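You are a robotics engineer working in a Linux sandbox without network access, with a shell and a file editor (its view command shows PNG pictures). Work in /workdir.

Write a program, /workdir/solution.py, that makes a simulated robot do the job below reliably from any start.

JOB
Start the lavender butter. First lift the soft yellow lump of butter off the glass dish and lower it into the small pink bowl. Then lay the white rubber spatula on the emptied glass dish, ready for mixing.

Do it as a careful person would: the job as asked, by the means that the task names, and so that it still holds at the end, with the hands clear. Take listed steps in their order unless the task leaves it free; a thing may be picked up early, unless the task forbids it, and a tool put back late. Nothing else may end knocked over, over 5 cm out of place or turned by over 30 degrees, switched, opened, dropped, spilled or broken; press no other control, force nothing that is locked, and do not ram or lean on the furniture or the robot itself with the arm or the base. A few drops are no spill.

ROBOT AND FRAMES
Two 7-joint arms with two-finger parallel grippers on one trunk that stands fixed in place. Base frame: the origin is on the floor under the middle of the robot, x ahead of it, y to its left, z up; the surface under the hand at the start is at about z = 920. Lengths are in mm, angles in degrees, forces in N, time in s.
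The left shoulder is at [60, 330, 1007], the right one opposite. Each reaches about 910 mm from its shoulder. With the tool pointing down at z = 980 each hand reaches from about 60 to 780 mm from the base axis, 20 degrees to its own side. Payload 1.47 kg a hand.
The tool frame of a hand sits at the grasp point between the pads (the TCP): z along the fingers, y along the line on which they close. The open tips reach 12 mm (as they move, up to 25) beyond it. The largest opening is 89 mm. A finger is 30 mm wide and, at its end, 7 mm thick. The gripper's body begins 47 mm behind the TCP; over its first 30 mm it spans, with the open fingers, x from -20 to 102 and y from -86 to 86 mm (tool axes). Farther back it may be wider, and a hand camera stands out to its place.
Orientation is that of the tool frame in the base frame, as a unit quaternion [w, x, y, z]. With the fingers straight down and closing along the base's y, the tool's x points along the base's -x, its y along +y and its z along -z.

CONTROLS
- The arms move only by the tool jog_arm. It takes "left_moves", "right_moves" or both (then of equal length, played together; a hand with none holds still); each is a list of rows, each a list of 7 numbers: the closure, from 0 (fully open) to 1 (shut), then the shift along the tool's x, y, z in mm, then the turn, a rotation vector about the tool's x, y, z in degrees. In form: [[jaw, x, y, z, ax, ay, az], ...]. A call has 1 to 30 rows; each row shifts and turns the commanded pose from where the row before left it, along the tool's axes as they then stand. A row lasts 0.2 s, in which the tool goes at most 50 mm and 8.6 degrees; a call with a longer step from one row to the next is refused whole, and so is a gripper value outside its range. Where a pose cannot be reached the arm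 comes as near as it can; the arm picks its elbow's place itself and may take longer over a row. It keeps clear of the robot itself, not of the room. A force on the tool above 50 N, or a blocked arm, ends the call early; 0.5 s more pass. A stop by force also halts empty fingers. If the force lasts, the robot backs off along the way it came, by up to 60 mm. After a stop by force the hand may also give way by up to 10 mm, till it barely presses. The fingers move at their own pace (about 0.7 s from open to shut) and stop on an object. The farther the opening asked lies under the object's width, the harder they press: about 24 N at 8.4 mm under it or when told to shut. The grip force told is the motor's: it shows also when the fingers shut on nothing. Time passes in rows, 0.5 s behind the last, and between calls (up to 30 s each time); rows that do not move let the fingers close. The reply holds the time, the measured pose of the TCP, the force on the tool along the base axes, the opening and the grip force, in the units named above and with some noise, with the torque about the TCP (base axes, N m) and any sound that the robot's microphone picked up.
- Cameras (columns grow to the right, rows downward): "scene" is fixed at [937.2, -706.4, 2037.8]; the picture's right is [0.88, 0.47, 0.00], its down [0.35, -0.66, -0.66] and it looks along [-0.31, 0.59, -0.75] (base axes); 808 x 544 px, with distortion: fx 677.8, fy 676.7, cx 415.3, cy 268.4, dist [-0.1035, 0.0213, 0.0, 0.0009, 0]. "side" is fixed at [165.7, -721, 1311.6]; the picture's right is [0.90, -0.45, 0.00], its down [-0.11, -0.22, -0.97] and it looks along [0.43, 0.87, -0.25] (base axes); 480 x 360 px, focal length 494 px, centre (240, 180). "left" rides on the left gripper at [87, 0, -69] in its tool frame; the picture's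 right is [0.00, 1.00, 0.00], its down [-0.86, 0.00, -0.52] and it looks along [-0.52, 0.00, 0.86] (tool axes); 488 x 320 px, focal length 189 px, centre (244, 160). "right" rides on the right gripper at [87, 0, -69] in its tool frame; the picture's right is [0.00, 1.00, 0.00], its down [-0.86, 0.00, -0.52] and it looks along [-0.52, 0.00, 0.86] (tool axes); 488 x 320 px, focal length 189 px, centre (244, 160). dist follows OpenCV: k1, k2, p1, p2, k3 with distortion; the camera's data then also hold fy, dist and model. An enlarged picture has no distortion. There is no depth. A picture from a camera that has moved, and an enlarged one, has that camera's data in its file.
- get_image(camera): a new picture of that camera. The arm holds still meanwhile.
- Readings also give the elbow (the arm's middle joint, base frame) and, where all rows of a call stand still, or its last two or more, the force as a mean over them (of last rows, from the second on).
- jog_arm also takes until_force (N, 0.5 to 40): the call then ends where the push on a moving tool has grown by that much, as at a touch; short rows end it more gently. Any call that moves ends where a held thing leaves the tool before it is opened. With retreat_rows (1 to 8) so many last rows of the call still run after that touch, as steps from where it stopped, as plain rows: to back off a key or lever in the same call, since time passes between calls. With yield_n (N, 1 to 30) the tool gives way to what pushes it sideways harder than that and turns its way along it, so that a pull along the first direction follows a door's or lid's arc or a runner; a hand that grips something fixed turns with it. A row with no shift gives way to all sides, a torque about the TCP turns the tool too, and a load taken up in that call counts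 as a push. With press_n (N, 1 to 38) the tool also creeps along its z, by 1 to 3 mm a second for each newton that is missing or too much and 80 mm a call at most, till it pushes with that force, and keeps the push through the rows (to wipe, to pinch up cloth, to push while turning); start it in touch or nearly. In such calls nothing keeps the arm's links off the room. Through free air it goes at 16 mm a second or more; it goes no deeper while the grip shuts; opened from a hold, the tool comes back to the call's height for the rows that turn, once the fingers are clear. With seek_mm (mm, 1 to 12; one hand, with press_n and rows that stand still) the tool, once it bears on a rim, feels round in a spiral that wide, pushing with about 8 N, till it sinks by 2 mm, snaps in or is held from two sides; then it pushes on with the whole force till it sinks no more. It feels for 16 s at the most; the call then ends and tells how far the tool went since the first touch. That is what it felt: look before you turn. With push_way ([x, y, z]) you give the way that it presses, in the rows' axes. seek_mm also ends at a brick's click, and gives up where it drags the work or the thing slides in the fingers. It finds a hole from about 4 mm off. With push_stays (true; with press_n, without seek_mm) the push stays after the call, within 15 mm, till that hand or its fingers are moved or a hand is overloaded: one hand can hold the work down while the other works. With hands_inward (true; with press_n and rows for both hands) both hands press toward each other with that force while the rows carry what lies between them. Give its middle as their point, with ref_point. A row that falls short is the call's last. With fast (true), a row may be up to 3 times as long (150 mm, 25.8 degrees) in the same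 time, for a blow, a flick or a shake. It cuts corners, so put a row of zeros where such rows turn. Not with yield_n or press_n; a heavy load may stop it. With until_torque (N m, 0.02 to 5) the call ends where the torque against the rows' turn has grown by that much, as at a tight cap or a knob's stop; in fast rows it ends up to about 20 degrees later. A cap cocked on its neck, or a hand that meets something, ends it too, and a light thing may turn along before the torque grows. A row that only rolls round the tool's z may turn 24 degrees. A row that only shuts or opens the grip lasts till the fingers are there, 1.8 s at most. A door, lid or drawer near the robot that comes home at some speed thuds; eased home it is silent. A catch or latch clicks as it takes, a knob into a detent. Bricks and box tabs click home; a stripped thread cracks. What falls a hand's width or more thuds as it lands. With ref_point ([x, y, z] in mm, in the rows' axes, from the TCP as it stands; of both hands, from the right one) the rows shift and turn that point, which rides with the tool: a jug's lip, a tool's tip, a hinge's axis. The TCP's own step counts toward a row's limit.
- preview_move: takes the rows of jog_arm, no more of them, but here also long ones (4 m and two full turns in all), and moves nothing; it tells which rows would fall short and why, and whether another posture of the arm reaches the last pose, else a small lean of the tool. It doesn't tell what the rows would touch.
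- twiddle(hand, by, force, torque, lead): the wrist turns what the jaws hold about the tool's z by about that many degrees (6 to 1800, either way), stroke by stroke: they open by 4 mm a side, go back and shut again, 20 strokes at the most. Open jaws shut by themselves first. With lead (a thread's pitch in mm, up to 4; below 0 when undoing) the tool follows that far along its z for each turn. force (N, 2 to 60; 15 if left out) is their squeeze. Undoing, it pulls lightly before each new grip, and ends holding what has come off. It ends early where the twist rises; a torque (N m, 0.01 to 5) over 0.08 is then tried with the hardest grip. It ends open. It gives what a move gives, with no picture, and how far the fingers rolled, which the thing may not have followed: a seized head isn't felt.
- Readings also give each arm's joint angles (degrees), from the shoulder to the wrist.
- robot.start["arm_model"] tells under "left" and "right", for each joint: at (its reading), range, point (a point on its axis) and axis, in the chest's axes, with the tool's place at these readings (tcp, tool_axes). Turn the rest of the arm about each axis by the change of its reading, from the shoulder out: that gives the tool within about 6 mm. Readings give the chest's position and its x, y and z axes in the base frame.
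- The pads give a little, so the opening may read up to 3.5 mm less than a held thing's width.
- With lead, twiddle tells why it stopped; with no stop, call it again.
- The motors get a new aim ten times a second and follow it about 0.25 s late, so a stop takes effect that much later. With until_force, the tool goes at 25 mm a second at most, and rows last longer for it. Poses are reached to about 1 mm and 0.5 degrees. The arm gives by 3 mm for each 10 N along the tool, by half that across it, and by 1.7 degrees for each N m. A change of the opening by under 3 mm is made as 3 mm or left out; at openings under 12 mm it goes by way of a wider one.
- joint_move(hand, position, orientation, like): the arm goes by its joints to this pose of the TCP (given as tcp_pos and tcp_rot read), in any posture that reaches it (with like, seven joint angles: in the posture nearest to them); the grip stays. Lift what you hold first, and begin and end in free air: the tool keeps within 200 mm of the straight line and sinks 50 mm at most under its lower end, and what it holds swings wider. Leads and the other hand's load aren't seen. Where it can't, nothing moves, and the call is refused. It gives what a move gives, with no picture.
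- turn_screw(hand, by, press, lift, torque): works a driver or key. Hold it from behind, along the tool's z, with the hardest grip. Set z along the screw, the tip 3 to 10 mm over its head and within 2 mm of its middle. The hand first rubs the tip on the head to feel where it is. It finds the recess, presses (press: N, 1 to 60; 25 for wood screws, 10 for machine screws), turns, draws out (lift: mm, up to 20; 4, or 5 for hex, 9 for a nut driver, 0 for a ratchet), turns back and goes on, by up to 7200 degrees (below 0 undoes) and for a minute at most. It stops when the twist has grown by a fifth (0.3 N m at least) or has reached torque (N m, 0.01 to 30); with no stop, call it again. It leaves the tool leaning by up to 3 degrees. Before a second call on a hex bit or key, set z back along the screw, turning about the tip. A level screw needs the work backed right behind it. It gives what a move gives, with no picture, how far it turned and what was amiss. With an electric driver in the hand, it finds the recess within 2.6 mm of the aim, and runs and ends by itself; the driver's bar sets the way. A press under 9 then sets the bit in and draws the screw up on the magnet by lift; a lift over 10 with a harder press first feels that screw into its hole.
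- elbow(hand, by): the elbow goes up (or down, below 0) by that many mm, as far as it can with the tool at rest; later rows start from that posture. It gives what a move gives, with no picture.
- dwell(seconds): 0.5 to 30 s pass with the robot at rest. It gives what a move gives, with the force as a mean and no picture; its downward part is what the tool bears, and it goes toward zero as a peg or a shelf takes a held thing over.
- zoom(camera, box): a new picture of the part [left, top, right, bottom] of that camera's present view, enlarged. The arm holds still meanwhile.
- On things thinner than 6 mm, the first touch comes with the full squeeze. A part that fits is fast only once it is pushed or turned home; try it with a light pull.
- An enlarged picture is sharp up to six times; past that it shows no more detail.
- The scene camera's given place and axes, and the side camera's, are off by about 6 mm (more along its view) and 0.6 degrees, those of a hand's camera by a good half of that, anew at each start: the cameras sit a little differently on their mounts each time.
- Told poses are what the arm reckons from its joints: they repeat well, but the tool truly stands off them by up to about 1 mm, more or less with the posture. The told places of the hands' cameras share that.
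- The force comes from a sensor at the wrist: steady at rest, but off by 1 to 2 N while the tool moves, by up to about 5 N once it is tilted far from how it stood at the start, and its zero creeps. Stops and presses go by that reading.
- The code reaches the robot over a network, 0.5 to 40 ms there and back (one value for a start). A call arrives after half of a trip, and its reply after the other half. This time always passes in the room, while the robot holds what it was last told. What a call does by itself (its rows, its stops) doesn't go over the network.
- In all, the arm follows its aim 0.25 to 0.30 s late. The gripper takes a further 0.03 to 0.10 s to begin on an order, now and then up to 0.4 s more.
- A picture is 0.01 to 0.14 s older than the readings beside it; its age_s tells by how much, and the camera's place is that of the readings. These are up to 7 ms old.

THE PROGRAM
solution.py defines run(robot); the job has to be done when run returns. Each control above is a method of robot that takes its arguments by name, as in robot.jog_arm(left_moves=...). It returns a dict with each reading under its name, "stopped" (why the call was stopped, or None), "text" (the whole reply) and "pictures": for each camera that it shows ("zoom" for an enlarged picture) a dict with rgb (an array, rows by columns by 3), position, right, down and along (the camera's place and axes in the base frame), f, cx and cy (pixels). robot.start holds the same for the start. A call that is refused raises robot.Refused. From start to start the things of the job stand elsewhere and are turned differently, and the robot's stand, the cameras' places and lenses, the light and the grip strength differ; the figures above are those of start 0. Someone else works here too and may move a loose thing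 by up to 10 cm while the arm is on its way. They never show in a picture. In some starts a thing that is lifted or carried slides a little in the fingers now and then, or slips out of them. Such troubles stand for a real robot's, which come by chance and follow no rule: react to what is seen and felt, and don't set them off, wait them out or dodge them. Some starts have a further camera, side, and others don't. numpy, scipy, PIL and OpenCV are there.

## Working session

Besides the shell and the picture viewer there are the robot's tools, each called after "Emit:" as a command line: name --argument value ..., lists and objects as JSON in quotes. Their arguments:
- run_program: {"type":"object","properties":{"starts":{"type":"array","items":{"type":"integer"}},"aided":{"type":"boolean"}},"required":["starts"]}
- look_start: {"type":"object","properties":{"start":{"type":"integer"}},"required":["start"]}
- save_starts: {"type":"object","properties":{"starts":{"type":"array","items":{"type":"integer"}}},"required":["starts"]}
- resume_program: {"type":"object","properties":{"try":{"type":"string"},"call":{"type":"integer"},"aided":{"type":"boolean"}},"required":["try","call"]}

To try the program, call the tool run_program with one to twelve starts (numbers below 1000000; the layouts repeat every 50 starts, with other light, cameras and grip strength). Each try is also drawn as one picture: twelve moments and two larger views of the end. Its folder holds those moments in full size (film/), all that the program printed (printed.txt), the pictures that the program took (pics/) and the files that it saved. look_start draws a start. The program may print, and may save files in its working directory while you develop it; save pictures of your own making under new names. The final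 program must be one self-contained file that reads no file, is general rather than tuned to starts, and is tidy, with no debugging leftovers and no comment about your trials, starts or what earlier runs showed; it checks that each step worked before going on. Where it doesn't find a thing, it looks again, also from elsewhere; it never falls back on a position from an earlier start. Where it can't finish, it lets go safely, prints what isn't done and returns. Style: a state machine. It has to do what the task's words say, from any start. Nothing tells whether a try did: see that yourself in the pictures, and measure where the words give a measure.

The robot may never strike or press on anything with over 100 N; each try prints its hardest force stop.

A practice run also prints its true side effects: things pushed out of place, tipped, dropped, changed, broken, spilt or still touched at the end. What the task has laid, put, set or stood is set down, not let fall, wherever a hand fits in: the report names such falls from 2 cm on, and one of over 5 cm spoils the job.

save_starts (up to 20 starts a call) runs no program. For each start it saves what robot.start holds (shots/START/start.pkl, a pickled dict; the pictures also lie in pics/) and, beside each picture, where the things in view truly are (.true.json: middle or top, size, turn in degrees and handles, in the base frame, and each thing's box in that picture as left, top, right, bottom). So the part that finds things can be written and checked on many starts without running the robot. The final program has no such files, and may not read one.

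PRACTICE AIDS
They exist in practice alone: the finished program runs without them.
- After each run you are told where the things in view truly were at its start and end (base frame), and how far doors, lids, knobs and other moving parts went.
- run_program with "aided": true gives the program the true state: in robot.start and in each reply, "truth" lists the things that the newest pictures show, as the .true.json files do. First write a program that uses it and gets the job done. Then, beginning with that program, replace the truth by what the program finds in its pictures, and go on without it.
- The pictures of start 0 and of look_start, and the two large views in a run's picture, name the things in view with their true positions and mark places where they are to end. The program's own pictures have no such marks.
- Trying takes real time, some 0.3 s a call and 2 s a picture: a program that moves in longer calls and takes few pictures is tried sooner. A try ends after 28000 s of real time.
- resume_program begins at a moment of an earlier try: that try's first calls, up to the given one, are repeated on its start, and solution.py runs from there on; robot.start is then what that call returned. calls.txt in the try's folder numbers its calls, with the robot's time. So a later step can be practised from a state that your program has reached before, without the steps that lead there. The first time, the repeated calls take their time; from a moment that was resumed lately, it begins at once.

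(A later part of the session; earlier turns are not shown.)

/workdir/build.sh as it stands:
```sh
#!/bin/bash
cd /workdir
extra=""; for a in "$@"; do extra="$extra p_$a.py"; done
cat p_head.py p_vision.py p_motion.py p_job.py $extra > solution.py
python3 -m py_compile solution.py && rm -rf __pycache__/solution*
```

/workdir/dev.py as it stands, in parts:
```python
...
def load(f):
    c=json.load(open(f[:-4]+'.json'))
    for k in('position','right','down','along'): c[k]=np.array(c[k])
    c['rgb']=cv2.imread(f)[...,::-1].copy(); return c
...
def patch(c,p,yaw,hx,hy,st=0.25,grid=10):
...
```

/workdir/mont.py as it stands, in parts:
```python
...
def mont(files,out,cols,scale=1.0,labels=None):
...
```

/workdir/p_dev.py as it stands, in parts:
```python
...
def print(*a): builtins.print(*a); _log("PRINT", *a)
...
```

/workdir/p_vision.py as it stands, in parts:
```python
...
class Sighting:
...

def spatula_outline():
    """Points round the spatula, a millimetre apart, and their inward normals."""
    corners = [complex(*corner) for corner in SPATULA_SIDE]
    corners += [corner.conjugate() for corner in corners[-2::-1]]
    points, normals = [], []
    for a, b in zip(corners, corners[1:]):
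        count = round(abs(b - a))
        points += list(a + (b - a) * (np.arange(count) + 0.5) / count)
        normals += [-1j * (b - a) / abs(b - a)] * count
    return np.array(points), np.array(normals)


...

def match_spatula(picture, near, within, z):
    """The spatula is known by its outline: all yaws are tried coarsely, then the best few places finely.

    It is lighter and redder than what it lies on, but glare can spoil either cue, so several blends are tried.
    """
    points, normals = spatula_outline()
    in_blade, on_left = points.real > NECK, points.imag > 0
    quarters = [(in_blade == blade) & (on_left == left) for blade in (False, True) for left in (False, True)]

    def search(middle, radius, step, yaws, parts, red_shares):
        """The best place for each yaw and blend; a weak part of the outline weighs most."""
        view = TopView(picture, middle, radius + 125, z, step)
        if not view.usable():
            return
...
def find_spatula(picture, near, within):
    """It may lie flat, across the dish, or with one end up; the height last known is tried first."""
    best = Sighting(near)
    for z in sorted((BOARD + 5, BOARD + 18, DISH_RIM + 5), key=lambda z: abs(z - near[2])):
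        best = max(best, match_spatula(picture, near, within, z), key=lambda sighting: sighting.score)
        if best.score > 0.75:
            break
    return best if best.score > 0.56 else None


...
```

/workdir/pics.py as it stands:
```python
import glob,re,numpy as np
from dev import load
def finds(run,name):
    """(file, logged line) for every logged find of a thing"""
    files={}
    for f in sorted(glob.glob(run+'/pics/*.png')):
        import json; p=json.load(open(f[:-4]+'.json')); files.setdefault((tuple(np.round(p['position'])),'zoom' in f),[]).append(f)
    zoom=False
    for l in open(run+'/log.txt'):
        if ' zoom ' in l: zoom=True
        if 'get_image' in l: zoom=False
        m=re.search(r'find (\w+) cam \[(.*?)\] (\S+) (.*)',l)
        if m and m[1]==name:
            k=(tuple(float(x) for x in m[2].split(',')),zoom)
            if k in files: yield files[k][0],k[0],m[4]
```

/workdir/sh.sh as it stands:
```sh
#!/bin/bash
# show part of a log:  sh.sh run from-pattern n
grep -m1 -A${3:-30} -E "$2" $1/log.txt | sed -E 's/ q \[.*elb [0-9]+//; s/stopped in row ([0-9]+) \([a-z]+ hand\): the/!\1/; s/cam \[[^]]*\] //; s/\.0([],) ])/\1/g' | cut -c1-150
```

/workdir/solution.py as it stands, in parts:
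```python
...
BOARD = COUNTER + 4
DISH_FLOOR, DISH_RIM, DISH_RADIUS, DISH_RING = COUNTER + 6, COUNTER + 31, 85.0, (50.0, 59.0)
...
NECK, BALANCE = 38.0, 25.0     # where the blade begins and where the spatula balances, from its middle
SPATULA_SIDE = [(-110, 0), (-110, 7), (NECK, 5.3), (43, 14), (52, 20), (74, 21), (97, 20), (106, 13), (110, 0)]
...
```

```bash
cd /workdir && cat dev.py mont.py; ls runs/014_start52 runs/014_start52/film | head -40; cat shots/0/pics/*scene*.true.json | head -120
```

```text
import json,cv2,numpy as np,pickle,glob,os
from mont import mont
def load(f):
    c=json.load(open(f[:-4]+'.json'))
    for k in('position','right','down','along'): c[k]=np.array(c[k])
    c['rgb']=cv2.imread(f)[...,::-1].copy(); return c
def project(c,P):
    P=P-c['position']; z=P@c['along']; x=P@c['right']/z; y=P@c['down']/z
    if c.get('dist') is not None:
        k1,k2,p1,p2,k3=c['dist']; r2=x*x+y*y; d=1+k1*r2+k2*r2**2+k3*r2**3
        x,y=x*d+2*p1*x*y+p2*(r2+2*x*x),y*d+p1*(r2+2*y*y)+2*p2*x*y
    return c['cx']+c['f']*x,c['cy']+c.get('fy',c['f'])*y
def patch(c,p,yaw,hx,hy,st=0.25,grid=10):
    a=np.radians(yaw); u=np.array([np.cos(a),np.sin(a),0]); v=np.array([np.sin(a),-np.cos(a),0])
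    S,T=np.meshgrid(np.arange(-hx,hx,st),np.arange(-hy,hy,st))
    x,y=project(c,np.array(p,float)+S[...,None]*u+T[...,None]*v)
    im=cv2.remap(c['rgb'],x.astype('f4'),y.astype('f4'),cv2.INTER_LINEAR)[...,::-1].copy()
    if grid:
        for s in range(-(hx//grid)*grid,hx,grid):
            for t in range(-(hy//grid)*grid,hy,grid): cv2.circle(im,(int((s+hx)/st),int((t+hy)/st)),2 if s%50==0 and t%50==0 else 1,(255,0,0),-1)
    return im
def truths(s):
    T={}
    for f in glob.glob(f'shots/{s}/pics/*.true.json'):
        for t in json.load(open(f))['things']: T.setdefault(t['name'],t)
    if 'small bowl' not in T: T['small bowl']={'centre':T['pink bowl']['top']}
    return T
import sys,cv2,numpy as np
def mont(files,out,cols,scale=1.0,labels=None):
    ims=[cv2.imread(f) if isinstance(f,str) else f for f in files]
    h=max(i.shape[0] for i in ims); w=max(i.shape[1] for i in ims)
    rows=(len(ims)+cols-1)//cols
    M=np.zeros((rows*h,cols*w,3),np.uint8)
    for k,i in enumerate(ims):
        i=i.copy()
        cv2.putText(i,str(labels[k] if labels else k),(5,22),0,0.7,(0,255,0),2)
        M[k//cols*h:k//cols*h+i.shape[0],k%cols*w:k%cols*w+i.shape[1]]=i
    if scale!=1: M=cv2.resize(M,None,fx=scale,fy=scale,interpolation=cv2.INTER_AREA if scale<1 else cv2.INTER_CUBIC)
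    cv2.imwrite(out,M)
if __name__=='__main__':
    mont(sys.argv[4:],sys.argv[1],int(sys.argv[2]),float(sys.argv[3]))
runs/014_start52:
calls.txt
film
film.png
log.txt
pics
printed.txt
solution.py

runs/014_start52/film:
00_0s.png
01_44s.png
02_102s.png
03_151s.png
04_222s.png
05_297s.png
06_391s.png
07_435s.png
08_498s.png
09_566s.png
10_665s.png
11_733s.png
{"time_s": 0.0, "things": [{"name": "butter lump", "centre": [486.0, -76.0, 938.0], "corners": [[467.0, -97.0, 930.0], [498.0, -104.0, 937.0], [498.0, -51.0, 936.0], [479.0, -46.0, 930.0]], "top_z": 968.0, "box": [355, 335, 382, 362]}, {"name": "pink bowl", "top": [519.0, 145.0, 927.0], "size": [51.0, 51.0], "yaw": 172.0}, {"name": "rubber spatula", "centre": [835.0, 11.0, 928.0], "size": [220.0, 42.0, 9.0], "yaw": 1.0, "tilt": 1, "foot_top_z": [922.0, 934.0], "box": [495, 363, 605, 418]}, {"name": "glass dish", "centre": [485.0, -74.0, 935.0], "size": [208.0, 170.0, 31.0], "yaw": 76.0, "tilt": 0, "foot_top_z": [920.0, 951.0], "box": [323, 308, 413, 383]}, {"name": "jar cap", "centre": [575.0, -259.0, 1032.0], "size": [46.0, 44.0, 27.0], "yaw": 117.0, "tilt": 0, "foot_top_z": [1018.0, 1045.0], "box": [341, 398, 369, 429]}, {"name": "teaspoon", "centre": [375.0, 17.0, 928.0], "size": [147.0, 28.0, 16.0], "yaw": -83.0, "tilt": 1, "foot_top_z": [919.0, 936.0], "box": [331, 275, 365, 325]}, {"name": "lavender sprig", "centre": [473.0, -262.0, 924.0], "size": [114.0, 8.0, 9.0], "yaw": -176.0, "tilt": 0, "foot_top_z": [920.0, 929.0], "box": [286, 407, 339, 433]}, {"name": "lavender jar", "centre": [575.0, -259.0, 976.0], "size": [41.0, 41.0, 112.0], "yaw": 117.0, "tilt": 0, "foot_top_z": [920.0, 1032.0], "box": [344, 418, 371, 454]}, {"name": "small bowl", "centre": [519.0, 145.0, 957.0], "size": [145.0, 141.0, 74.0], "yaw":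 172.0, "tilt": 0, "foot_top_z": [920.0, 994.0], "box": [401, 237, 471, 296]}, {"name": "dish towel", "centre": [499.0, -354.0, 938.0], "corners": [[412.0, -306.0, 925.0], [421.0, -398.0, 953.0], [589.0, -407.0, 934.0], [587.0, -302.0, 936.0]], "top_z": 960.0, "own_corners": [[574.0, -317.0, 934.0], [573.0, -388.0, 927.0], [592.0, -387.0, 939.0], [604.0, -340.0, 926.0]], "lies_open": 0.2, "box": [241, 420, 352, 515]}, {"name": "corn cob", "centre": [478.0, 448.0, 1077.0], "size": [242.0, 56.0, 56.0], "yaw": -90.0, "tilt": 2, "foot_top_z": [1045.0, 1108.0], "box": [455, 112, 510, 179]}, {"name": "chicken drumstick", "centre": [629.0, 396.0, 1066.0], "corners": [[608.0, 463.0, 1061.0], [617.0, 343.0, 1061.0], [653.0, 348.0, 1061.0], [637.0, 466.0, 1060.0]], "top_z": 1088.0, "box": [518, 161, 549, 203]}, {"name": "corn cob", "centre": [554.0, 476.0, 1076.0], "size": [250.0, 54.0, 54.0], "yaw": 90.0, "tilt": 2, "foot_top_z": [1045.0, 1107.0], "box": [490, 119, 540, 182]}, {"name": "lavender sprig", "centre": [683.0, -325.0, 924.0], "size": [114.0, 8.0, 9.0], "yaw": -170.0, "tilt": 0, "foot_top_z": [920.0, 929.0], "box": [393, 500, 425, 512]}]}
```

View /workdir/runs/014_start66/film.png

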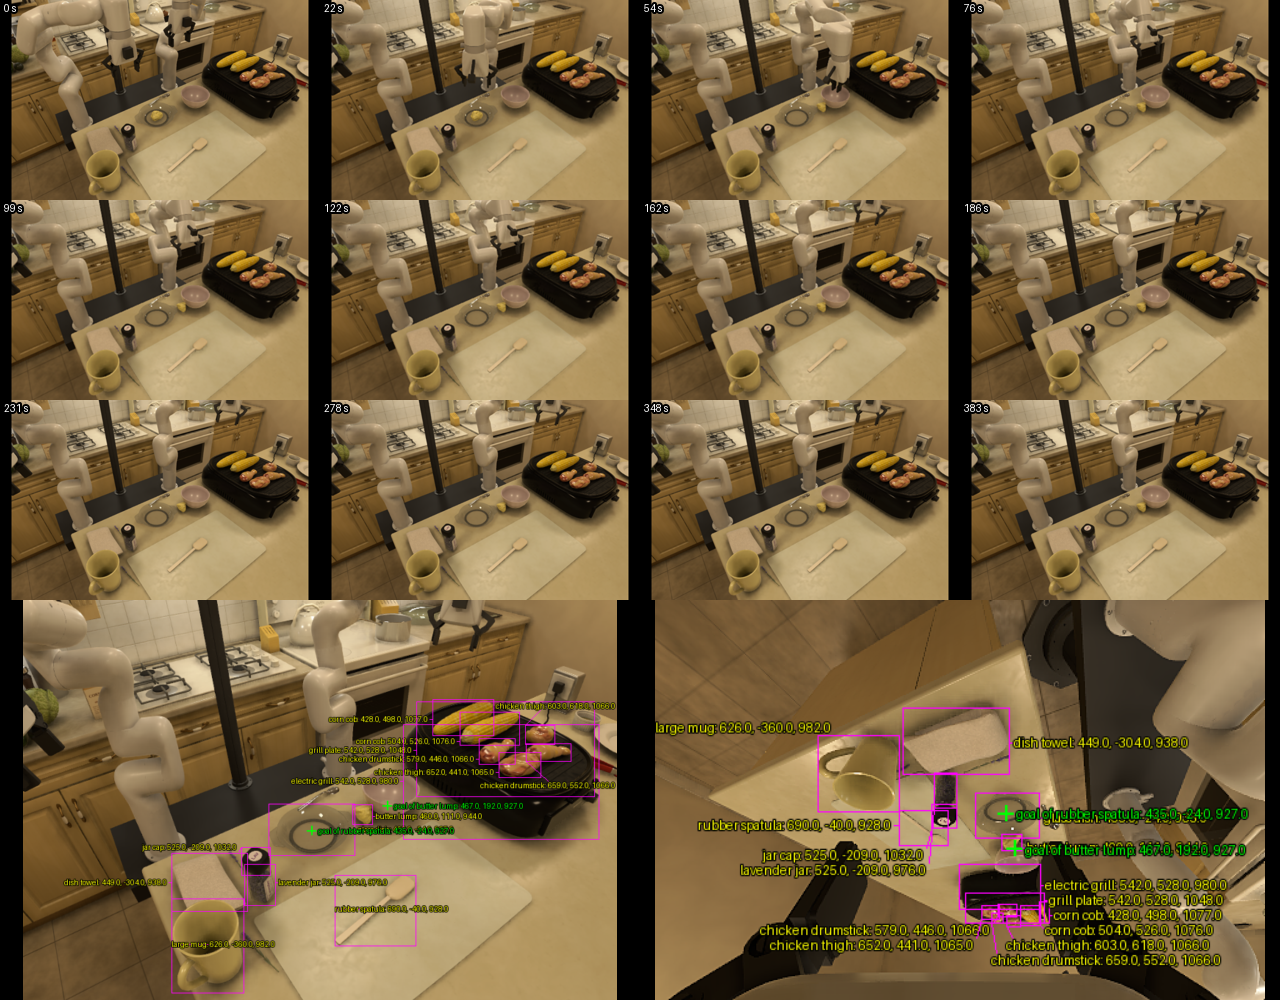

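```bash
cd /workdir && grep -n "DROP" -B3 -A8 runs/014_start66/log.txt | cut -c1-170; grep -n DROP -B2 -A8 runs/014_start52/log.txt | cut -c1-170;  grep -n "DROP spat" -B2 -A8 runs/014_start29/log.txt | cut -c1-170; grep -n "DROP spat" -B2 -A8 runs/014_start50/log.txt | cut -c1-170; grep -n "DROP but" -B2 -A8 runs/014_start50/log.txt | cut -c1-170
```

```text
44-24 t43.8 jog l n8 f ask34 [435.3, -30.2, 1040.9] [-93.2, 0.1, 0.2] w 36.0 5.7 F [0.1, 0.0, -1.0] q [11, 10, 36, 95, -6, 77, -45] elb 1289 
45-   TRUE butter lump [436.0, -26.0, 1029.0] None None 1060.0
46-   plan left [472.0, 190.0, 956.0] -75 0 open 55.0 along 0.0  cost 0.6 0.0 room 20 20 top 1042 stretch 409 cpu 0.0
47:DROP butter row 7 of 13
48-25 t47.6 jog l n16 f ask34 [472.2, 189.8, 1041.9] [-75.2, 0.1, 0.1] w 33.9 0.0 F [0.0, -0.1, -0.2] q [-3, -9, 20, 114, 3, 75, -59] elb 1304 
49-   TRUE butter lump [460.0, 111.0, 944.0] None None 967.0
50-26 t48.8 jog l n3 f ask34 [472.2, 189.8, 1042.0] [-75.2, 0.1, 0.1] w 33.9 0.1 F [0.1, 0.0, -0.2] q [-3, -9, 20, 114, 3, 75, -59] elb 1304 
51-27 t50.0 jog l n3 f ask31 [472.2, 189.8, 1042.0] [-74.7, 0.1, 0.1] w 30.1 0.1 F [0.1, 0.1, -0.1] q [-3, -9, 20, 114, 3, 75, -59] elb 1304 
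52-28 t51.2 jog l n3 f ask27 [472.2, 189.8, 1042.0] [-74.7, 0.1, 0.1] w 27.3 0.0 F [0.0, 0.0, -0.1] q [-3, -9, 20, 114, 3, 75, -59] elb 1304 
53-29 t52.9 jog l n3 f ask23 [472.3, 189.8, 1042.0] [-74.7, 0.1, 0.1] w 23.1 0.1 F [-0.1, 0.1, -0.1] q [-3, -9, 20, 114, 3, 75, -59] elb 1304 
54-30 t54.1 jog l n3 f ask20 [472.2, 189.8, 1042.0] [-74.7, 0.1, 0.1] w 19.9 0.0 F [0.1, 0.0, -0.1] q [-3, -9, 20, 114, 3, 75, -59] elb 1304 
55-PRINT LOWER_BUTTER: the butter slipped out of the fingers
43-   TRUE butter lump [485.0, -76.0, 1031.0] None None 1061.0
44-   plan left [528.0, 150.0, 956.0] -60 0 open 55.0 along 0.0  cost 0.6 0.0 room 20 20 top 1042 stretch 468 cpu 0.0
45:DROP butter row 6 of 12
46-23 t43.8 jog l n15 f ask38 [527.7, 150.5, 1043.1] [-60.0, -0.3, 0.1] w 37.2 0.1 F [-0.6, -0.1, 0.1] q [-6, 5, 29, 99, -3, 77, -37] elb 1295 
47-   TRUE butter lump [520.0, 95.0, 940.0] None None 965.0
48-24 t45.0 jog l n3 f ask38 [527.7, 150.5, 1043.1] [-60.0, -0.3, 0.1] w 37.2 0.0 F [-0.6, -0.1, 0.2] q [-6, 5, 29, 99, -3, 77, -37] elb 1295 
49-25 t46.1 jog l n3 f ask34 [527.7, 150.5, 1043.1] [-60.0, -0.3, 0.1] w 34.4 0.1 F [-0.6, -0.2, 0.1] q [-6, 5, 29, 99, -3, 77, -37] elb 1295 
50-26 t47.2 jog l n3 f ask31 [527.7, 150.5, 1043.1] [-60.0, -0.3, 0.1] w 30.4 0.1 F [-0.6, -0.1, 0.2] q [-6, 5, 29, 99, -3, 77, -37] elb 1295 
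51-27 t48.4 jog l n3 f ask27 [527.7, 150.5, 1043.1] [-60.0, -0.3, 0.1] w 27.2 0.0 F [-0.6, -0.1, 0.1] q [-6, 5, 29, 99, -3, 77, -37] elb 1295 
52-28 t49.5 jog l n3 f ask23 [527.7, 150.5, 1043.1] [-60.0, -0.3, 0.1] w 23.2 0.1 F [-0.5, -0.1, 0.2] q [-6, 5, 29, 99, -3, 77, -37] elb 1295 
53-29 t50.7 jog l n3 f ask20 [527.7, 150.5, 1043.1] [-60.0, -0.3, 0.1] w 20.3 0.1 F [-0.6, -0.1, 0.1] q [-6, 5, 29, 99, -3, 77, -37] elb 1295 
98-   TRUE rubber spatula [673.0, 40.0, 975.0] 131.0 1 [969.0, 981.0]
99-   plan left [415.0, -19.0, 976.0] -70 0 open 35.0 along 0.0  cost 0.5 0.0 room 20 20 top 1004 stretch 473 cpu 0.0
100:DROP spatula row 7 of 11
101-57 t92.6 jog l n14 f ask0 [480.7, 5.2, 1004.6] [-70.1, 0.5, 0.1] w 0.0 20.8 F [0.1, -0.1, 0.2] q [11, 12, 29, 98, -6, 71, -28] elb 1285 
102-   TRUE rubber spatula [544.0, 1.0, 935.0] 126.0 50 [912.0, 957.0]
103-58 t93.7 jog l n3 f ask0 [480.7, 5.3, 1004.6] [-70.1, 0.5, 0.1] w 0.0 20.6 F [0.0, 0.0, 0.4] q [11, 12, 29, 98, -6, 71, -28] elb 1285 
104-PRINT LAY_SPATULA: the spatula slipped out of the fingers
105-59 t94.9 jog l n3 f ask0 [480.7, 5.3, 1004.6] [-70.1, 0.5, 0.1] w 0.0 20.5 F [-0.1, 0.0, 0.4] q [11, 12, 29, 98, -6, 71, -28] elb 1285 
106-60 t96.2 jog l n2 f ask34 [480.7, 5.3, 1004.6] [-70.1, 0.5, 0.1] w 33.9 0.1 F [0.0, -0.2, 0.3] q [11, 12, 29, 98, -6, 71, -28] elb 1285 
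107-61 t97.2 jog l n2 f ask34 [480.4, 4.4, 1019.3] [-70.1, 0.5, 0.1] w 33.9 0.1 F [-0.1, -0.1, 0.2] q [12, 11, 29, 96, -6, 74, -28] elb 1285 
108-62 t98.1 jog l n2 f ask34 [480.3, 4.6, 1018.9] [-70.1, 0.5, 0.1] w 33.9 0.1 F [-0.1, -0.1, 0.4] q [12, 12, 29, 96, -6, 74, -28] elb 1285 
327-   TRUE rubber spatula [786.0, 71.0, 975.0] 9.0 1 [970.0, 981.0]
328-   plan left [480.0, -80.0, 980.0] -40 30 open 35.0 along 0.0  cost 1.0 0.0 room 20 20 top 1008 stretch 425 cpu 0.0
329:DROP spatula row 12 of 16
330-201 t294.8 jog l n19 f ask0 [525.4, -26.9, 1008.1] [-39.9, 30.2, 0.4] w 0.0 22.3 F [0.1, -0.3, 0.7] q [0, 3, 38, 119, -2, 28, -1] elb 1297 
331-   TRUE rubber spatula [576.0, 5.0, 927.0] -26.0 2 [918.0, 935.0]
332-202 t296.0 jog l n3 f ask0 [525.3, -26.9, 1007.9] [-39.9, 30.1, 0.3] w 0.0 22.7 F [0.0, -0.3, 0.8] q [0, 3, 38, 119, -2, 28, -1] elb 1297 
333-PRINT LAY_SPATULA: the spatula slipped out of the fingers
334-203 t297.1 jog l n3 f ask0 [525.3, -26.9, 1008.0] [-39.9, 30.1, 0.3] w 0.0 22.4 F [0.0, -0.4, 0.7] q [0, 3, 38, 119, -2, 28, -1] elb 1297 
335-204 t298.5 jog l n2 f ask34 [525.3, -26.9, 1008.0] [-39.9, 30.1, 0.3] w 34.1 0.2 F [-0.1, -0.4, 0.8] q [0, 3, 38, 119, -2, 28, -1] elb 1297 
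336-205 t299.4 jog l n2 f ask34 [525.5, -26.8, 1022.5] [-39.9, 30.2, 0.4] w 34.1 0.1 F [0.1, -0.3, 0.8] q [0, 2, 38, 118, 0, 30, -2] elb 1298 
337-206 t300.4 jog l n2 f ask34 [525.3, -26.8, 1022.0] [-39.9, 30.1, 0.3] w 34.1 0.1 F [0.2, -0.2, 0.8] q [0, 2, 38, 118, 0, 30, -2] elb 1298 
41-   TRUE butter lump [488.0, -76.0, 1030.0] None None 1060.0
42-   plan left [505.0, 150.0, 956.0] -75 0 open 55.0 along 0.0  cost 0.6 0.0 room 20 20 top 1042 stretch 449 cpu 0.0
43:DROP butter row 7 of 13
44-22 t45.0 jog l n16 f ask34 [505.2, 149.8, 1040.8] [-75.2, 0.4, -0.1] w 34.1 0.0 F [-0.4, -0.1, 0.0] q [-5, 0, 27, 105, 0, 75, -54] elb 1300 
45-   TRUE butter lump [502.0, 67.0, 936.0] None None 966.0
46-23 t46.1 jog l n3 f ask34 [505.2, 149.8, 1040.8] [-75.2, 0.4, -0.1] w 34.1 0.0 F [-0.5, 0.0, 0.0] q [-5, 0, 27, 105, 0, 75, -54] elb 1300 
47-24 t47.3 jog l n3 f ask31 [505.2, 149.8, 1040.8] [-75.2, 0.4, -0.1] w 29.9 0.0 F [-0.4, 0.0, 0.0] q [-5, 0, 27, 105, 0, 75, -54] elb 1300 
48-25 t48.4 jog l n3 f ask27 [505.2, 149.8, 1040.8] [-75.2, 0.4, -0.1] w 26.8 0.0 F [-0.3, -0.2, 0.0] q [-5, 0, 27, 105, 0, 75, -54] elb 1300 
49-26 t49.6 jog l n3 f ask23 [505.2, 149.8, 1040.8] [-75.2, 0.4, -0.1] w 22.9 0.1 F [-0.3, -0.1, 0.3] q [-5, 0, 27, 105, 0, 75, -54] elb 1300 
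50-27 t50.7 jog l n3 f ask20 [505.2, 149.8, 1040.8] [-75.2, 0.4, -0.1] w 20.0 0.2 F [-0.5, -0.1, 0.1] q [-5, 0, 27, 105, 0, 75, -54] elb 1300 
51-PRINT LOWER_BUTTER: the butter slipped out of the fingers
```

```bash
cd /workdir && ./sh.sh runs/014_start29 "DROP spat" 62 | grep -v "^[0-9]* get_image" | cut -c1-130
```

```text
DROP spatula row 7 of 11
57 t92.6 jog l n14 f ask0 [480.7, 5.2, 1004.6] [-70.1, 0.5, 0.1] w 0 20.8 F [0.1, -0.1, 0.2] 
   TRUE rubber spatula [544, 1, 935] 126 50 [912, 957]
58 t93.7 jog l n3 f ask0 [480.7, 5.3, 1004.6] [-70.1, 0.5, 0.1] w 0 20.6 F [0, 0, 0.4] 
PRINT LAY_SPATULA: the spatula slipped out of the fingers
59 t94.9 jog l n3 f ask0 [480.7, 5.3, 1004.6] [-70.1, 0.5, 0.1] w 0 20.5 F [-0.1, 0, 0.4] 
60 t96.2 jog l n2 f ask34 [480.7, 5.3, 1004.6] [-70.1, 0.5, 0.1] w 33.9 0.1 F [0, -0.2, 0.3] 
61 t97.2 jog l n2 f ask34 [480.4, 4.4, 1019.3] [-70.1, 0.5, 0.1] w 33.9 0.1 F [-0.1, -0.1, 0.2] 
62 t98.1 jog l n2 f ask34 [480.3, 4.6, 1018.9] [-70.1, 0.5, 0.1] w 33.9 0.1 F [-0.1, -0.1, 0.4] 
63 t99.1 jog l n2 f ask34 [480.4, 4.5, 1033] [-70.1, 0.5, 0.1] w 33.9 0 F [-0.3, -0.4, 0.4] 
64 t100 jog l n2 f ask34 [480.5, 4.5, 1032.8] [-70.1, 0.5, 0.1] w 33.9 0 F [-0.2, -0.1, 0.2] 
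65 t101 jog l n2 f ask34 [481.1, 4.8, 1046.8] [-70.1, 0.5, 0.1] w 33.9 0 F [-0.2, 0, 0.2] 
66 t102.1 jog l n1 f ask49 [481, 4.8, 1046.8] [-70.1, 0.5, 0.1] w 48.8 0.1 F [-0.1, 0.1, 0.1] 
67 t104.2 jog l n7 f ask49 [453.6, 25.2, 1240.2] [-70, 0.1, 0.1] w 48.8 0.1 F [-0.2, 0, 0.5] 
68 t107.2 joi l n1 f ask89 [369.7, 469.7, 1280.1] [115, -20.1, 0] w 48.8 0 F [0.8, -0.4, 0.1] 
69 t108.3 jog l n1 f ask89 [369.8, 469.6, 1280.1] [115, -20.1, 0] w 88.8 0.1 F [0.8, -0.5, 0.3] 
   find dish 140 ([418.5, -30, 922], 0, 0.92)
   find bowl 140 ([469, 201, 994], 0, 0.68)
   find butter 140 ([466.1, 204.3, 940], 153, 0)
   find spatula 140 ([540.9, -7.5, 956], 129, 0.76)
   plan right [533, 2, 974] -51 0 open 50 along 12  cost 1.3 0 room 20 20 top 1281 stretch 546 cpu 0.2
73 t115.4 jog r n25 f ask89 [533.4, 1.9, 1047.9] [-50.9, 0.1, -0.2] w 88.8 0.1 F [0.4, 0.3, 0] 
   find spatula 140 None
76 zoom {'camera': 'left', 'box': [162, 118, 300, 256]}
   find spatula 140 None
78 zoom {'camera': 'scene', 'box': [248, 193, 540, 485]}
   find spatula 140 ([522.2, 1.3, 929], 128, 0.59)
   plan right [515, 11, 947] -52 0 open 50 along 12  cost 0.1 0 room 20 20 top 1048 stretch 526 cpu 0.2
79 t127.7 jog r n2 f ask89 [514.7, 11.4, 1021.2] [-52.1, -0.2, 0.2] w 88.8 0.1 F [-0.1, -0.3, 0.2] 
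   find spatula 140 None
82 zoom {'camera': 'left', 'box': [159, 109, 297, 248]}
   find spatula 140 None
84 zoom {'camera': 'scene', 'box': [256, 196, 537, 478]}
   find spatula 140 ([522.2, 0, 929], 128, 0.69)
   plan right [515, 10, 947] -52 0 open 50 along 12  cost 0 0 room 20 20 top 1022 stretch 526 cpu 0.2
85 t141 jog r n1 f ask50 [515, 9, 1021.4] [-52, 0.1, -0.2] w 49.9 0.1 F [-0.1, 0.1, 0.3] 
86 t144.5 jog r n13 f4 ask50 [514.4, 9.1, 960.7] [-52.1, -0.2, 0.2] w 49.9 0.2 F [-0.7, -0.3, 0.3] !13 forc
87 t145.5 jog r n19 f2.5 ask50 [514.2, 9.1, 960.4] [-52.1, -0.2, 0.2] w 49.9 0.2 F [-0.9, -0.1, 0.4] !2 force
88 t146.5 jog r n18 f2.5 ask50 [514.6, 9.2, 960.2] [-52.1, -0.2, 0.2] w 49.9 0.3 F [-0.8, -0.3, 0.1] !2 force
   felt None 13.6 pitch 0
89 t148.1 jog r n5 f ask50 [514.9, 8.7, 1021.6] [-52, -0.2, 0.3] w 49.9 0.1 F [-0.2, -0.7, -0.2] 
90 t148.8 jog r n1 f ask50 [515, 8.7, 1021.8] [-52.1, -0.1, -0.2] w 49.9 0.1 F [0.1, 0, 0.3] 
   find spatula 140 None
93 zoom {'camera': 'left', 'box': [158, 110, 297, 248]}
   find spatula 140 None
95 zoom {'camera': 'scene', 'box': [255, 196, 537, 478]}
   find spatula 140 None
PRINT TAKE_SPATULA: the spatula is no longer where it was
96 t160.4 jog r n1 f ask65 [515.1, 10.1, 1021.8] [-52.1, 0.1, -0.1] w 64.8 0.1 F [-0.2, -0.1, -0.1] 
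97 t162.6 jog r n8 f ask65 [455.7, -34.9, 1239.9] [-52.1, 0.1, -0.1] w 64.8 0 F [0.2, -0.6, -0.4] 
98 t164.3 joi r n1 f ask89 [369.1, -470.6, 1280.4] [-114.9, -20.1, 0.2] w 64.8 0 F [-0.6, -0.2, 0.3] 
```

```bash
cd /workdir && cat > t4.py <<'E'
from pics import *
from mont import mont
L=list(finds('runs/014_start29','spatula'))
seen=[]
for f,c,r in L:
    if f not in seen: seen.append(f); print(f[-16:],c,r[:60])
E
python3 t4.py | head -30
```

```text
cs/000_scene.png (1003.0, -121.0, 1709.0) ([656.2, 36.2, 929.0], 131.0, 0.89)
ics/059_left.png (706.0, -21.0, 1090.0) ([670.0, 42.5, 929.0], 131.0, 0.96)
ics/061_left.png (713.0, -11.0, 1091.0) ([670.0, 42.5, 929.0], 131.0, 0.96)
ics/067_left.png (719.0, -14.0, 1016.0) ([670.0, 41.2, 929.0], 131.0, 0.93)
cs/092_right.png (588.0, -65.0, 1118.0) None
ics/094_zoom.png (326.0, 565.0, 1316.0) None
ics/096_zoom.png (1003.0, -121.0, 1709.0) ([522.2, 1.3, 929.0], 128.0, 0.59)
cs/098_right.png (567.0, -57.0, 1090.0) None
cs/111_right.png (568.0, -59.0, 1091.0) None
cs/126_right.png (571.0, -60.0, 1091.0) None
cs/133_right.png (569.0, -57.0, 1091.0) None
cs/145_right.png (569.0, -58.0, 1090.0) ([522.2, 40.0, 929.0], 124.0, 0.56)
cs/147_right.png (562.0, -21.0, 1092.0) None
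cs/153_right.png (568.0, -58.0, 1091.0) None
cs/165_right.png (568.0, -58.0, 1090.0) None
cs/178_right.png (569.0, -59.0, 1091.0) None
cs/184_right.png (568.0, -57.0, 1090.0) None
cs/209_right.png (570.0, -62.0, 1091.0) None
cs/215_right.png (567.0, -56.0, 1092.0) None
cs/226_right.png (568.0, -56.0, 1092.0) ([530.9, 27.5, 929.0], 124.0, 0.56)
cs/229_right.png (573.0, -34.0, 1091.0) None
cs/235_right.png (569.0, -62.0, 1091.0) None
cs/247_right.png (570.0, -60.0, 1092.0) None
cs/253_right.png (567.0, -56.0, 1091.0) None
cs/264_right.png (568.0, -57.0, 1091.0) None
cs/277_right.png (568.0, -61.0, 1091.0) None
cs/289_right.png (569.0, -60.0, 1090.0) None
cs/295_right.png (570.0, -58.0, 1091.0) None
cs/319_right.png (567.0, -62.0, 1091.0) None
cs/325_right.png (567.0, -59.0, 1091.0) None
```

```bash
cd /workdir && cat > t4.py <<'E'
from dev import *
from mont import mont
R='runs/014_start29/pics/'
ims=[]
for f in ('092_right.png','098_right.png','147_right.png','096_zoom.png'):
    c=load(R+f); ims.append(patch(c,[544,1,935],126,150,70,0.45,0))
mont(ims,'v/a.png',2)
E
python3 t4.py
```

```text
(no output)
```

View /workdir/v/a.png

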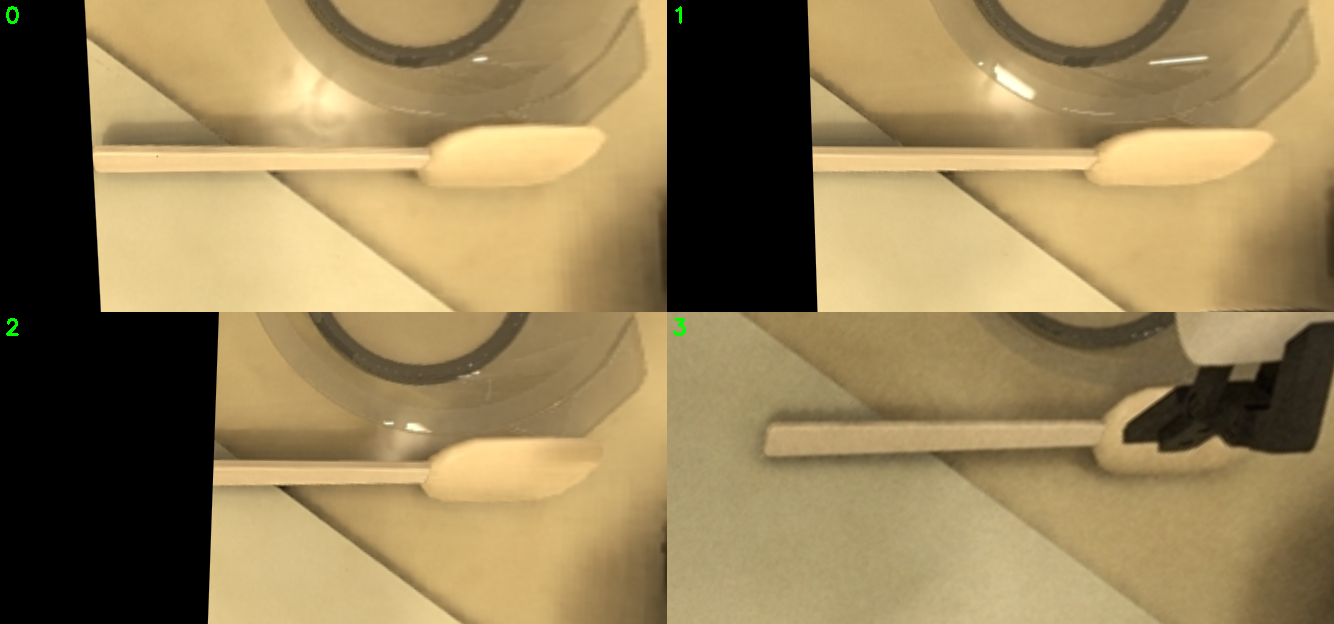

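```bash
cd /workdir && mkdir -p bak && cp p_*.py bak/ && python3 - <<'E'
import re
s=open('p_vision.py').read()
s=s.replace('''def spatula_outline():
    """Points round the spatula, a millimetre apart, and their inward normals."""
    corners = [complex(*corner) for corner in SPATULA_SIDE]
''','''def spatula_outline(breadth):
    """Points round the spatula, a millimetre apart, and their inward normals; the blade shows with that breadth."""
    corners = [complex(along, across * (breadth if along > NECK else 1.0)) for along, across in SPATULA_SIDE]
''')
s=s.replace('def match_spatula(picture, near, within, z):','def match_spatula(picture, near, within, z, breadth):')
s=s.replace('points, normals = spatula_outline()','points, normals = spatula_outline(breadth)')
s=s.replace('''    """It may lie flat, across the dish, or with one end up; the height last known is tried first."""
    best = Sighting(near)
    for z in sorted((BOARD + 5, BOARD + 18, DISH_RIM + 5), key=lambda z: abs(z - near[2])):
        best = max(best, match_spatula(picture, near, within, z), key=lambda sighting: sighting.score)
''','''    """It may lie flat, on edge, with one end up or across the dish; the height last known is tried first."""
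    ways_to_lie = [(BOARD + 5, 1.0), (BOARD + 9, 0.65), (BOARD + 18, 1.0), (DISH_RIM + 5, 1.0)]
    best = Sighting(near)
    for z, breadth in sorted(ways_to_lie, key=lambda way: abs(way[0] - near[2])):
        best = max(best, match_spatula(picture, near, within, z, breadth), key=lambda sighting: sighting.score)
''')
open('p_vision.py','w').write(s)
E
./build.sh; cat > t4.py <<'E'
from dev import *
import solution as S,time
R='runs/014_start29/pics/'
for f in ('092_right.png','098_right.png','147_right.png','145_right.png','226_right.png','229_right.png','096_zoom.png','094_zoom.png'):
    c=load(R+f); t=time.time(); r=S.find_spatula(c,np.array([535,0,929.]),140); print(f,r,round(time.time()-t,1))
E
export OMP_NUM_THREADS=1 OPENBLAS_NUM_THREADS=1; python3 t4.py; cat ev1.py
```

```text
092_right.png Sighting(place=array([542.5 ,   3.75, 933.  ]), yaw=np.float64(127.0), score=0.8272359371185303) 2.9
098_right.png Sighting(place=array([542.5,   5. , 933. ]), yaw=np.float64(127.0), score=0.8288415670394897) 2.7
147_right.png Sighting(place=array([541.25,   7.5 , 933.  ]), yaw=np.float64(127.0), score=0.8483021259307861) 3.0
145_right.png Sighting(place=array([541.25,   7.5 , 933.  ]), yaw=np.float64(127.0), score=0.8452720642089844) 2.5
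226_right.png Sighting(place=array([543.75,   5.  , 933.  ]), yaw=np.float64(127.0), score=0.7624041438102722) 2.7
229_right.png Sighting(place=array([542.5 ,   6.25, 933.  ]), yaw=np.float64(127.0), score=0.8630754947662354) 2.7
096_zoom.png Sighting(place=array([521.25,   1.25, 929.  ]), yaw=np.float64(128.0), score=0.5878040194511414) 5.4
094_zoom.png Sighting(place=array([561.25, -21.25, 933.  ]), yaw=np.float64(131.0), score=0.6165525317192078) 5.2
import sys,time,re
from dev import truths,pickle,os
src=open('p_head.py').read()+open('p_vision.py').read()
src=re.sub(r'score > 0\.\d+ else None','score > 0.0 else None',src)
exec(src)
from multiprocessing import Pool
cv2.setNumThreads(1)
F={'butter lump':find_butter,'small bowl':find_bowl,'glass dish':find_dish,'rubber spatula':find_spatula}
names=[n for n in F if any(a in n for a in sys.argv[1:])]
def one(s):
    d=pickle.load(open(f'shots/{s}/start.pkl','rb')); T=truths(s); out=[]
    for n in names:
        for cn,c in d['pictures'].items():
            r=F[n](c,WORK_MIDDLE,WORK_HALF); t=T[n]
            out.append((n,cn,s,apart(r.place,t['centre']) if r else -1,r.score if r else 0,wrap(r.yaw-t.get('yaw',0)) if r else 0))
    return out
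t0=time.time()
R=sum(Pool(2).map(one,sorted(int(x) for x in os.listdir('shots'))),[])
for n in names:
    for cn in('scene','side','left','right'):
        r=[x for x in R if x[0]==n and x[1]==cn]
        ok=lambda x: 0<=x[3]<45 and (n!='rubber spatula' or abs(x[5])<10)
        g=[x for x in r if ok(x)]; b=[x for x in r if not ok(x)]
        print(n,cn,'good',len(g),'err med/max %.1f %.1f'%(np.median([x[3] for x in g]),max(x[3] for x in g)),'scores',np.round(sorted(x[4] for x in g)[:5],2),'med %.2f'%np.median([x[4] for x in g]),'bad',[(x[2],round(x[3]),round(x[4],2)) for x in sorted(b,key=lambda x:-x[4])[:6]])
print(time.time()-t0)
```

```bash
cd /workdir && export OMP_NUM_THREADS=1 OPENBLAS_NUM_THREADS=1; ls shots | wc -l; timeout 560 python3 ev1.py spatula
```

```text
50
```

```bash
cd /workdir && export OMP_NUM_THREADS=1 OPENBLAS_NUM_THREADS=1; pkill -f ev1.py; nohup python3 ev1.py spatula > ev1.out 2>&1 &
sleep 1; echo started
```

```text
started
```

```bash
cd /workdir && cat o2.py; cat o1.py | head -40
```

```text
from dev import *
import sys
exec(open('p_head.py').read()+open('p_vision.py').read().replace('score > 0.4 else','score>0 else'))
ims=[]
for s,cn in[(19,'scene'),(12,'scene'),(13,'side'),(9,'left'),(56,'right'),(20,'right')]:
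    c=pickle.load(open(f'shots/{s}/start.pkl','rb'))['pictures'][cn]; r=find_spatula(c,WORK_MIDDLE,WORK_HALF)
    im=c['rgb'][...,::-1].copy(); p,_=spatula_outline(); p=p*np.exp(1j*np.radians(r.yaw)); u,v=project(c,r.place+np.stack([p.real,p.imag,0*p.real],-1))
    for a,b in list(zip(u,v))[::8]: cv2.circle(im,(int(a),int(b)),0,(0,0,255))
    ims.append(im); print(s,cn,r)
mont(ims,'v/a.png',3,0.7)
import pickle,numpy as np,cv2,os
from mont import mont
def project(c,P):
    P=P-c['position']; z=P@c['along']; x=P@c['right']/z; y=P@c['down']/z
    if c.get('dist') is not None:
        k1,k2,p1,p2,k3=c['dist']; r2=x*x+y*y; d=1+k1*r2+k2*r2**2+k3*r2**3
        x,y=x*d+2*p1*x*y+p2*(r2+2*x*x),y*d+p1*(r2+2*y*y)+2*p2*x*y
    return c['cx']+c['f']*x,c['cy']+c.get('fy',c['f'])*y
def ortho(c,z,st=2.5):
    X,Y=np.meshgrid(np.arange(280,1020,st),np.arange(-500,520,st),indexing='ij')
    u,v=project(c,np.stack([X,Y,0*X+z],-1))
    return cv2.remap(c['rgb'],u.astype('f4'),v.astype('f4'),cv2.INTER_LINEAR)
rows=[]
for s in sorted(int(x) for x in os.listdir('shots')):
    d=pickle.load(open(f'shots/{s}/start.pkl','rb'))
    o=[]
    for n,c in d['pictures'].items():
        im=ortho(c,925); m=im[150:230,150:250].reshape(-1,3); o.append(f'{n} {np.median(m,0).astype(int)}')
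    print(s,*o) if s%3==0 else None
ims=[]
for s in (5,9,14):
    d=pickle.load(open(f'shots/{s}/start.pkl','rb'))
    for n in ('scene','right'):
        im=ortho(d['pictures'][n],930); L=np.log(cv2.GaussianBlur(im.astype('f4'),(0,0),1)+8)
        g=lambda f,k: cv2.cvtColor(np.clip(128+(f-np.median(f[100:250,150:300]))*k,0,255).astype('u1'),cv2.COLOR_GRAY2BGR)
        ims+=[im[...,::-1].copy(),g(L[...,0]-L[...,1],900),g(L[...,1]-L[...,2],350),g(L[...,0]+L[...,2]-2*L[...,1],400)]
mont(ims,'v/a.png',4,0.9)
```

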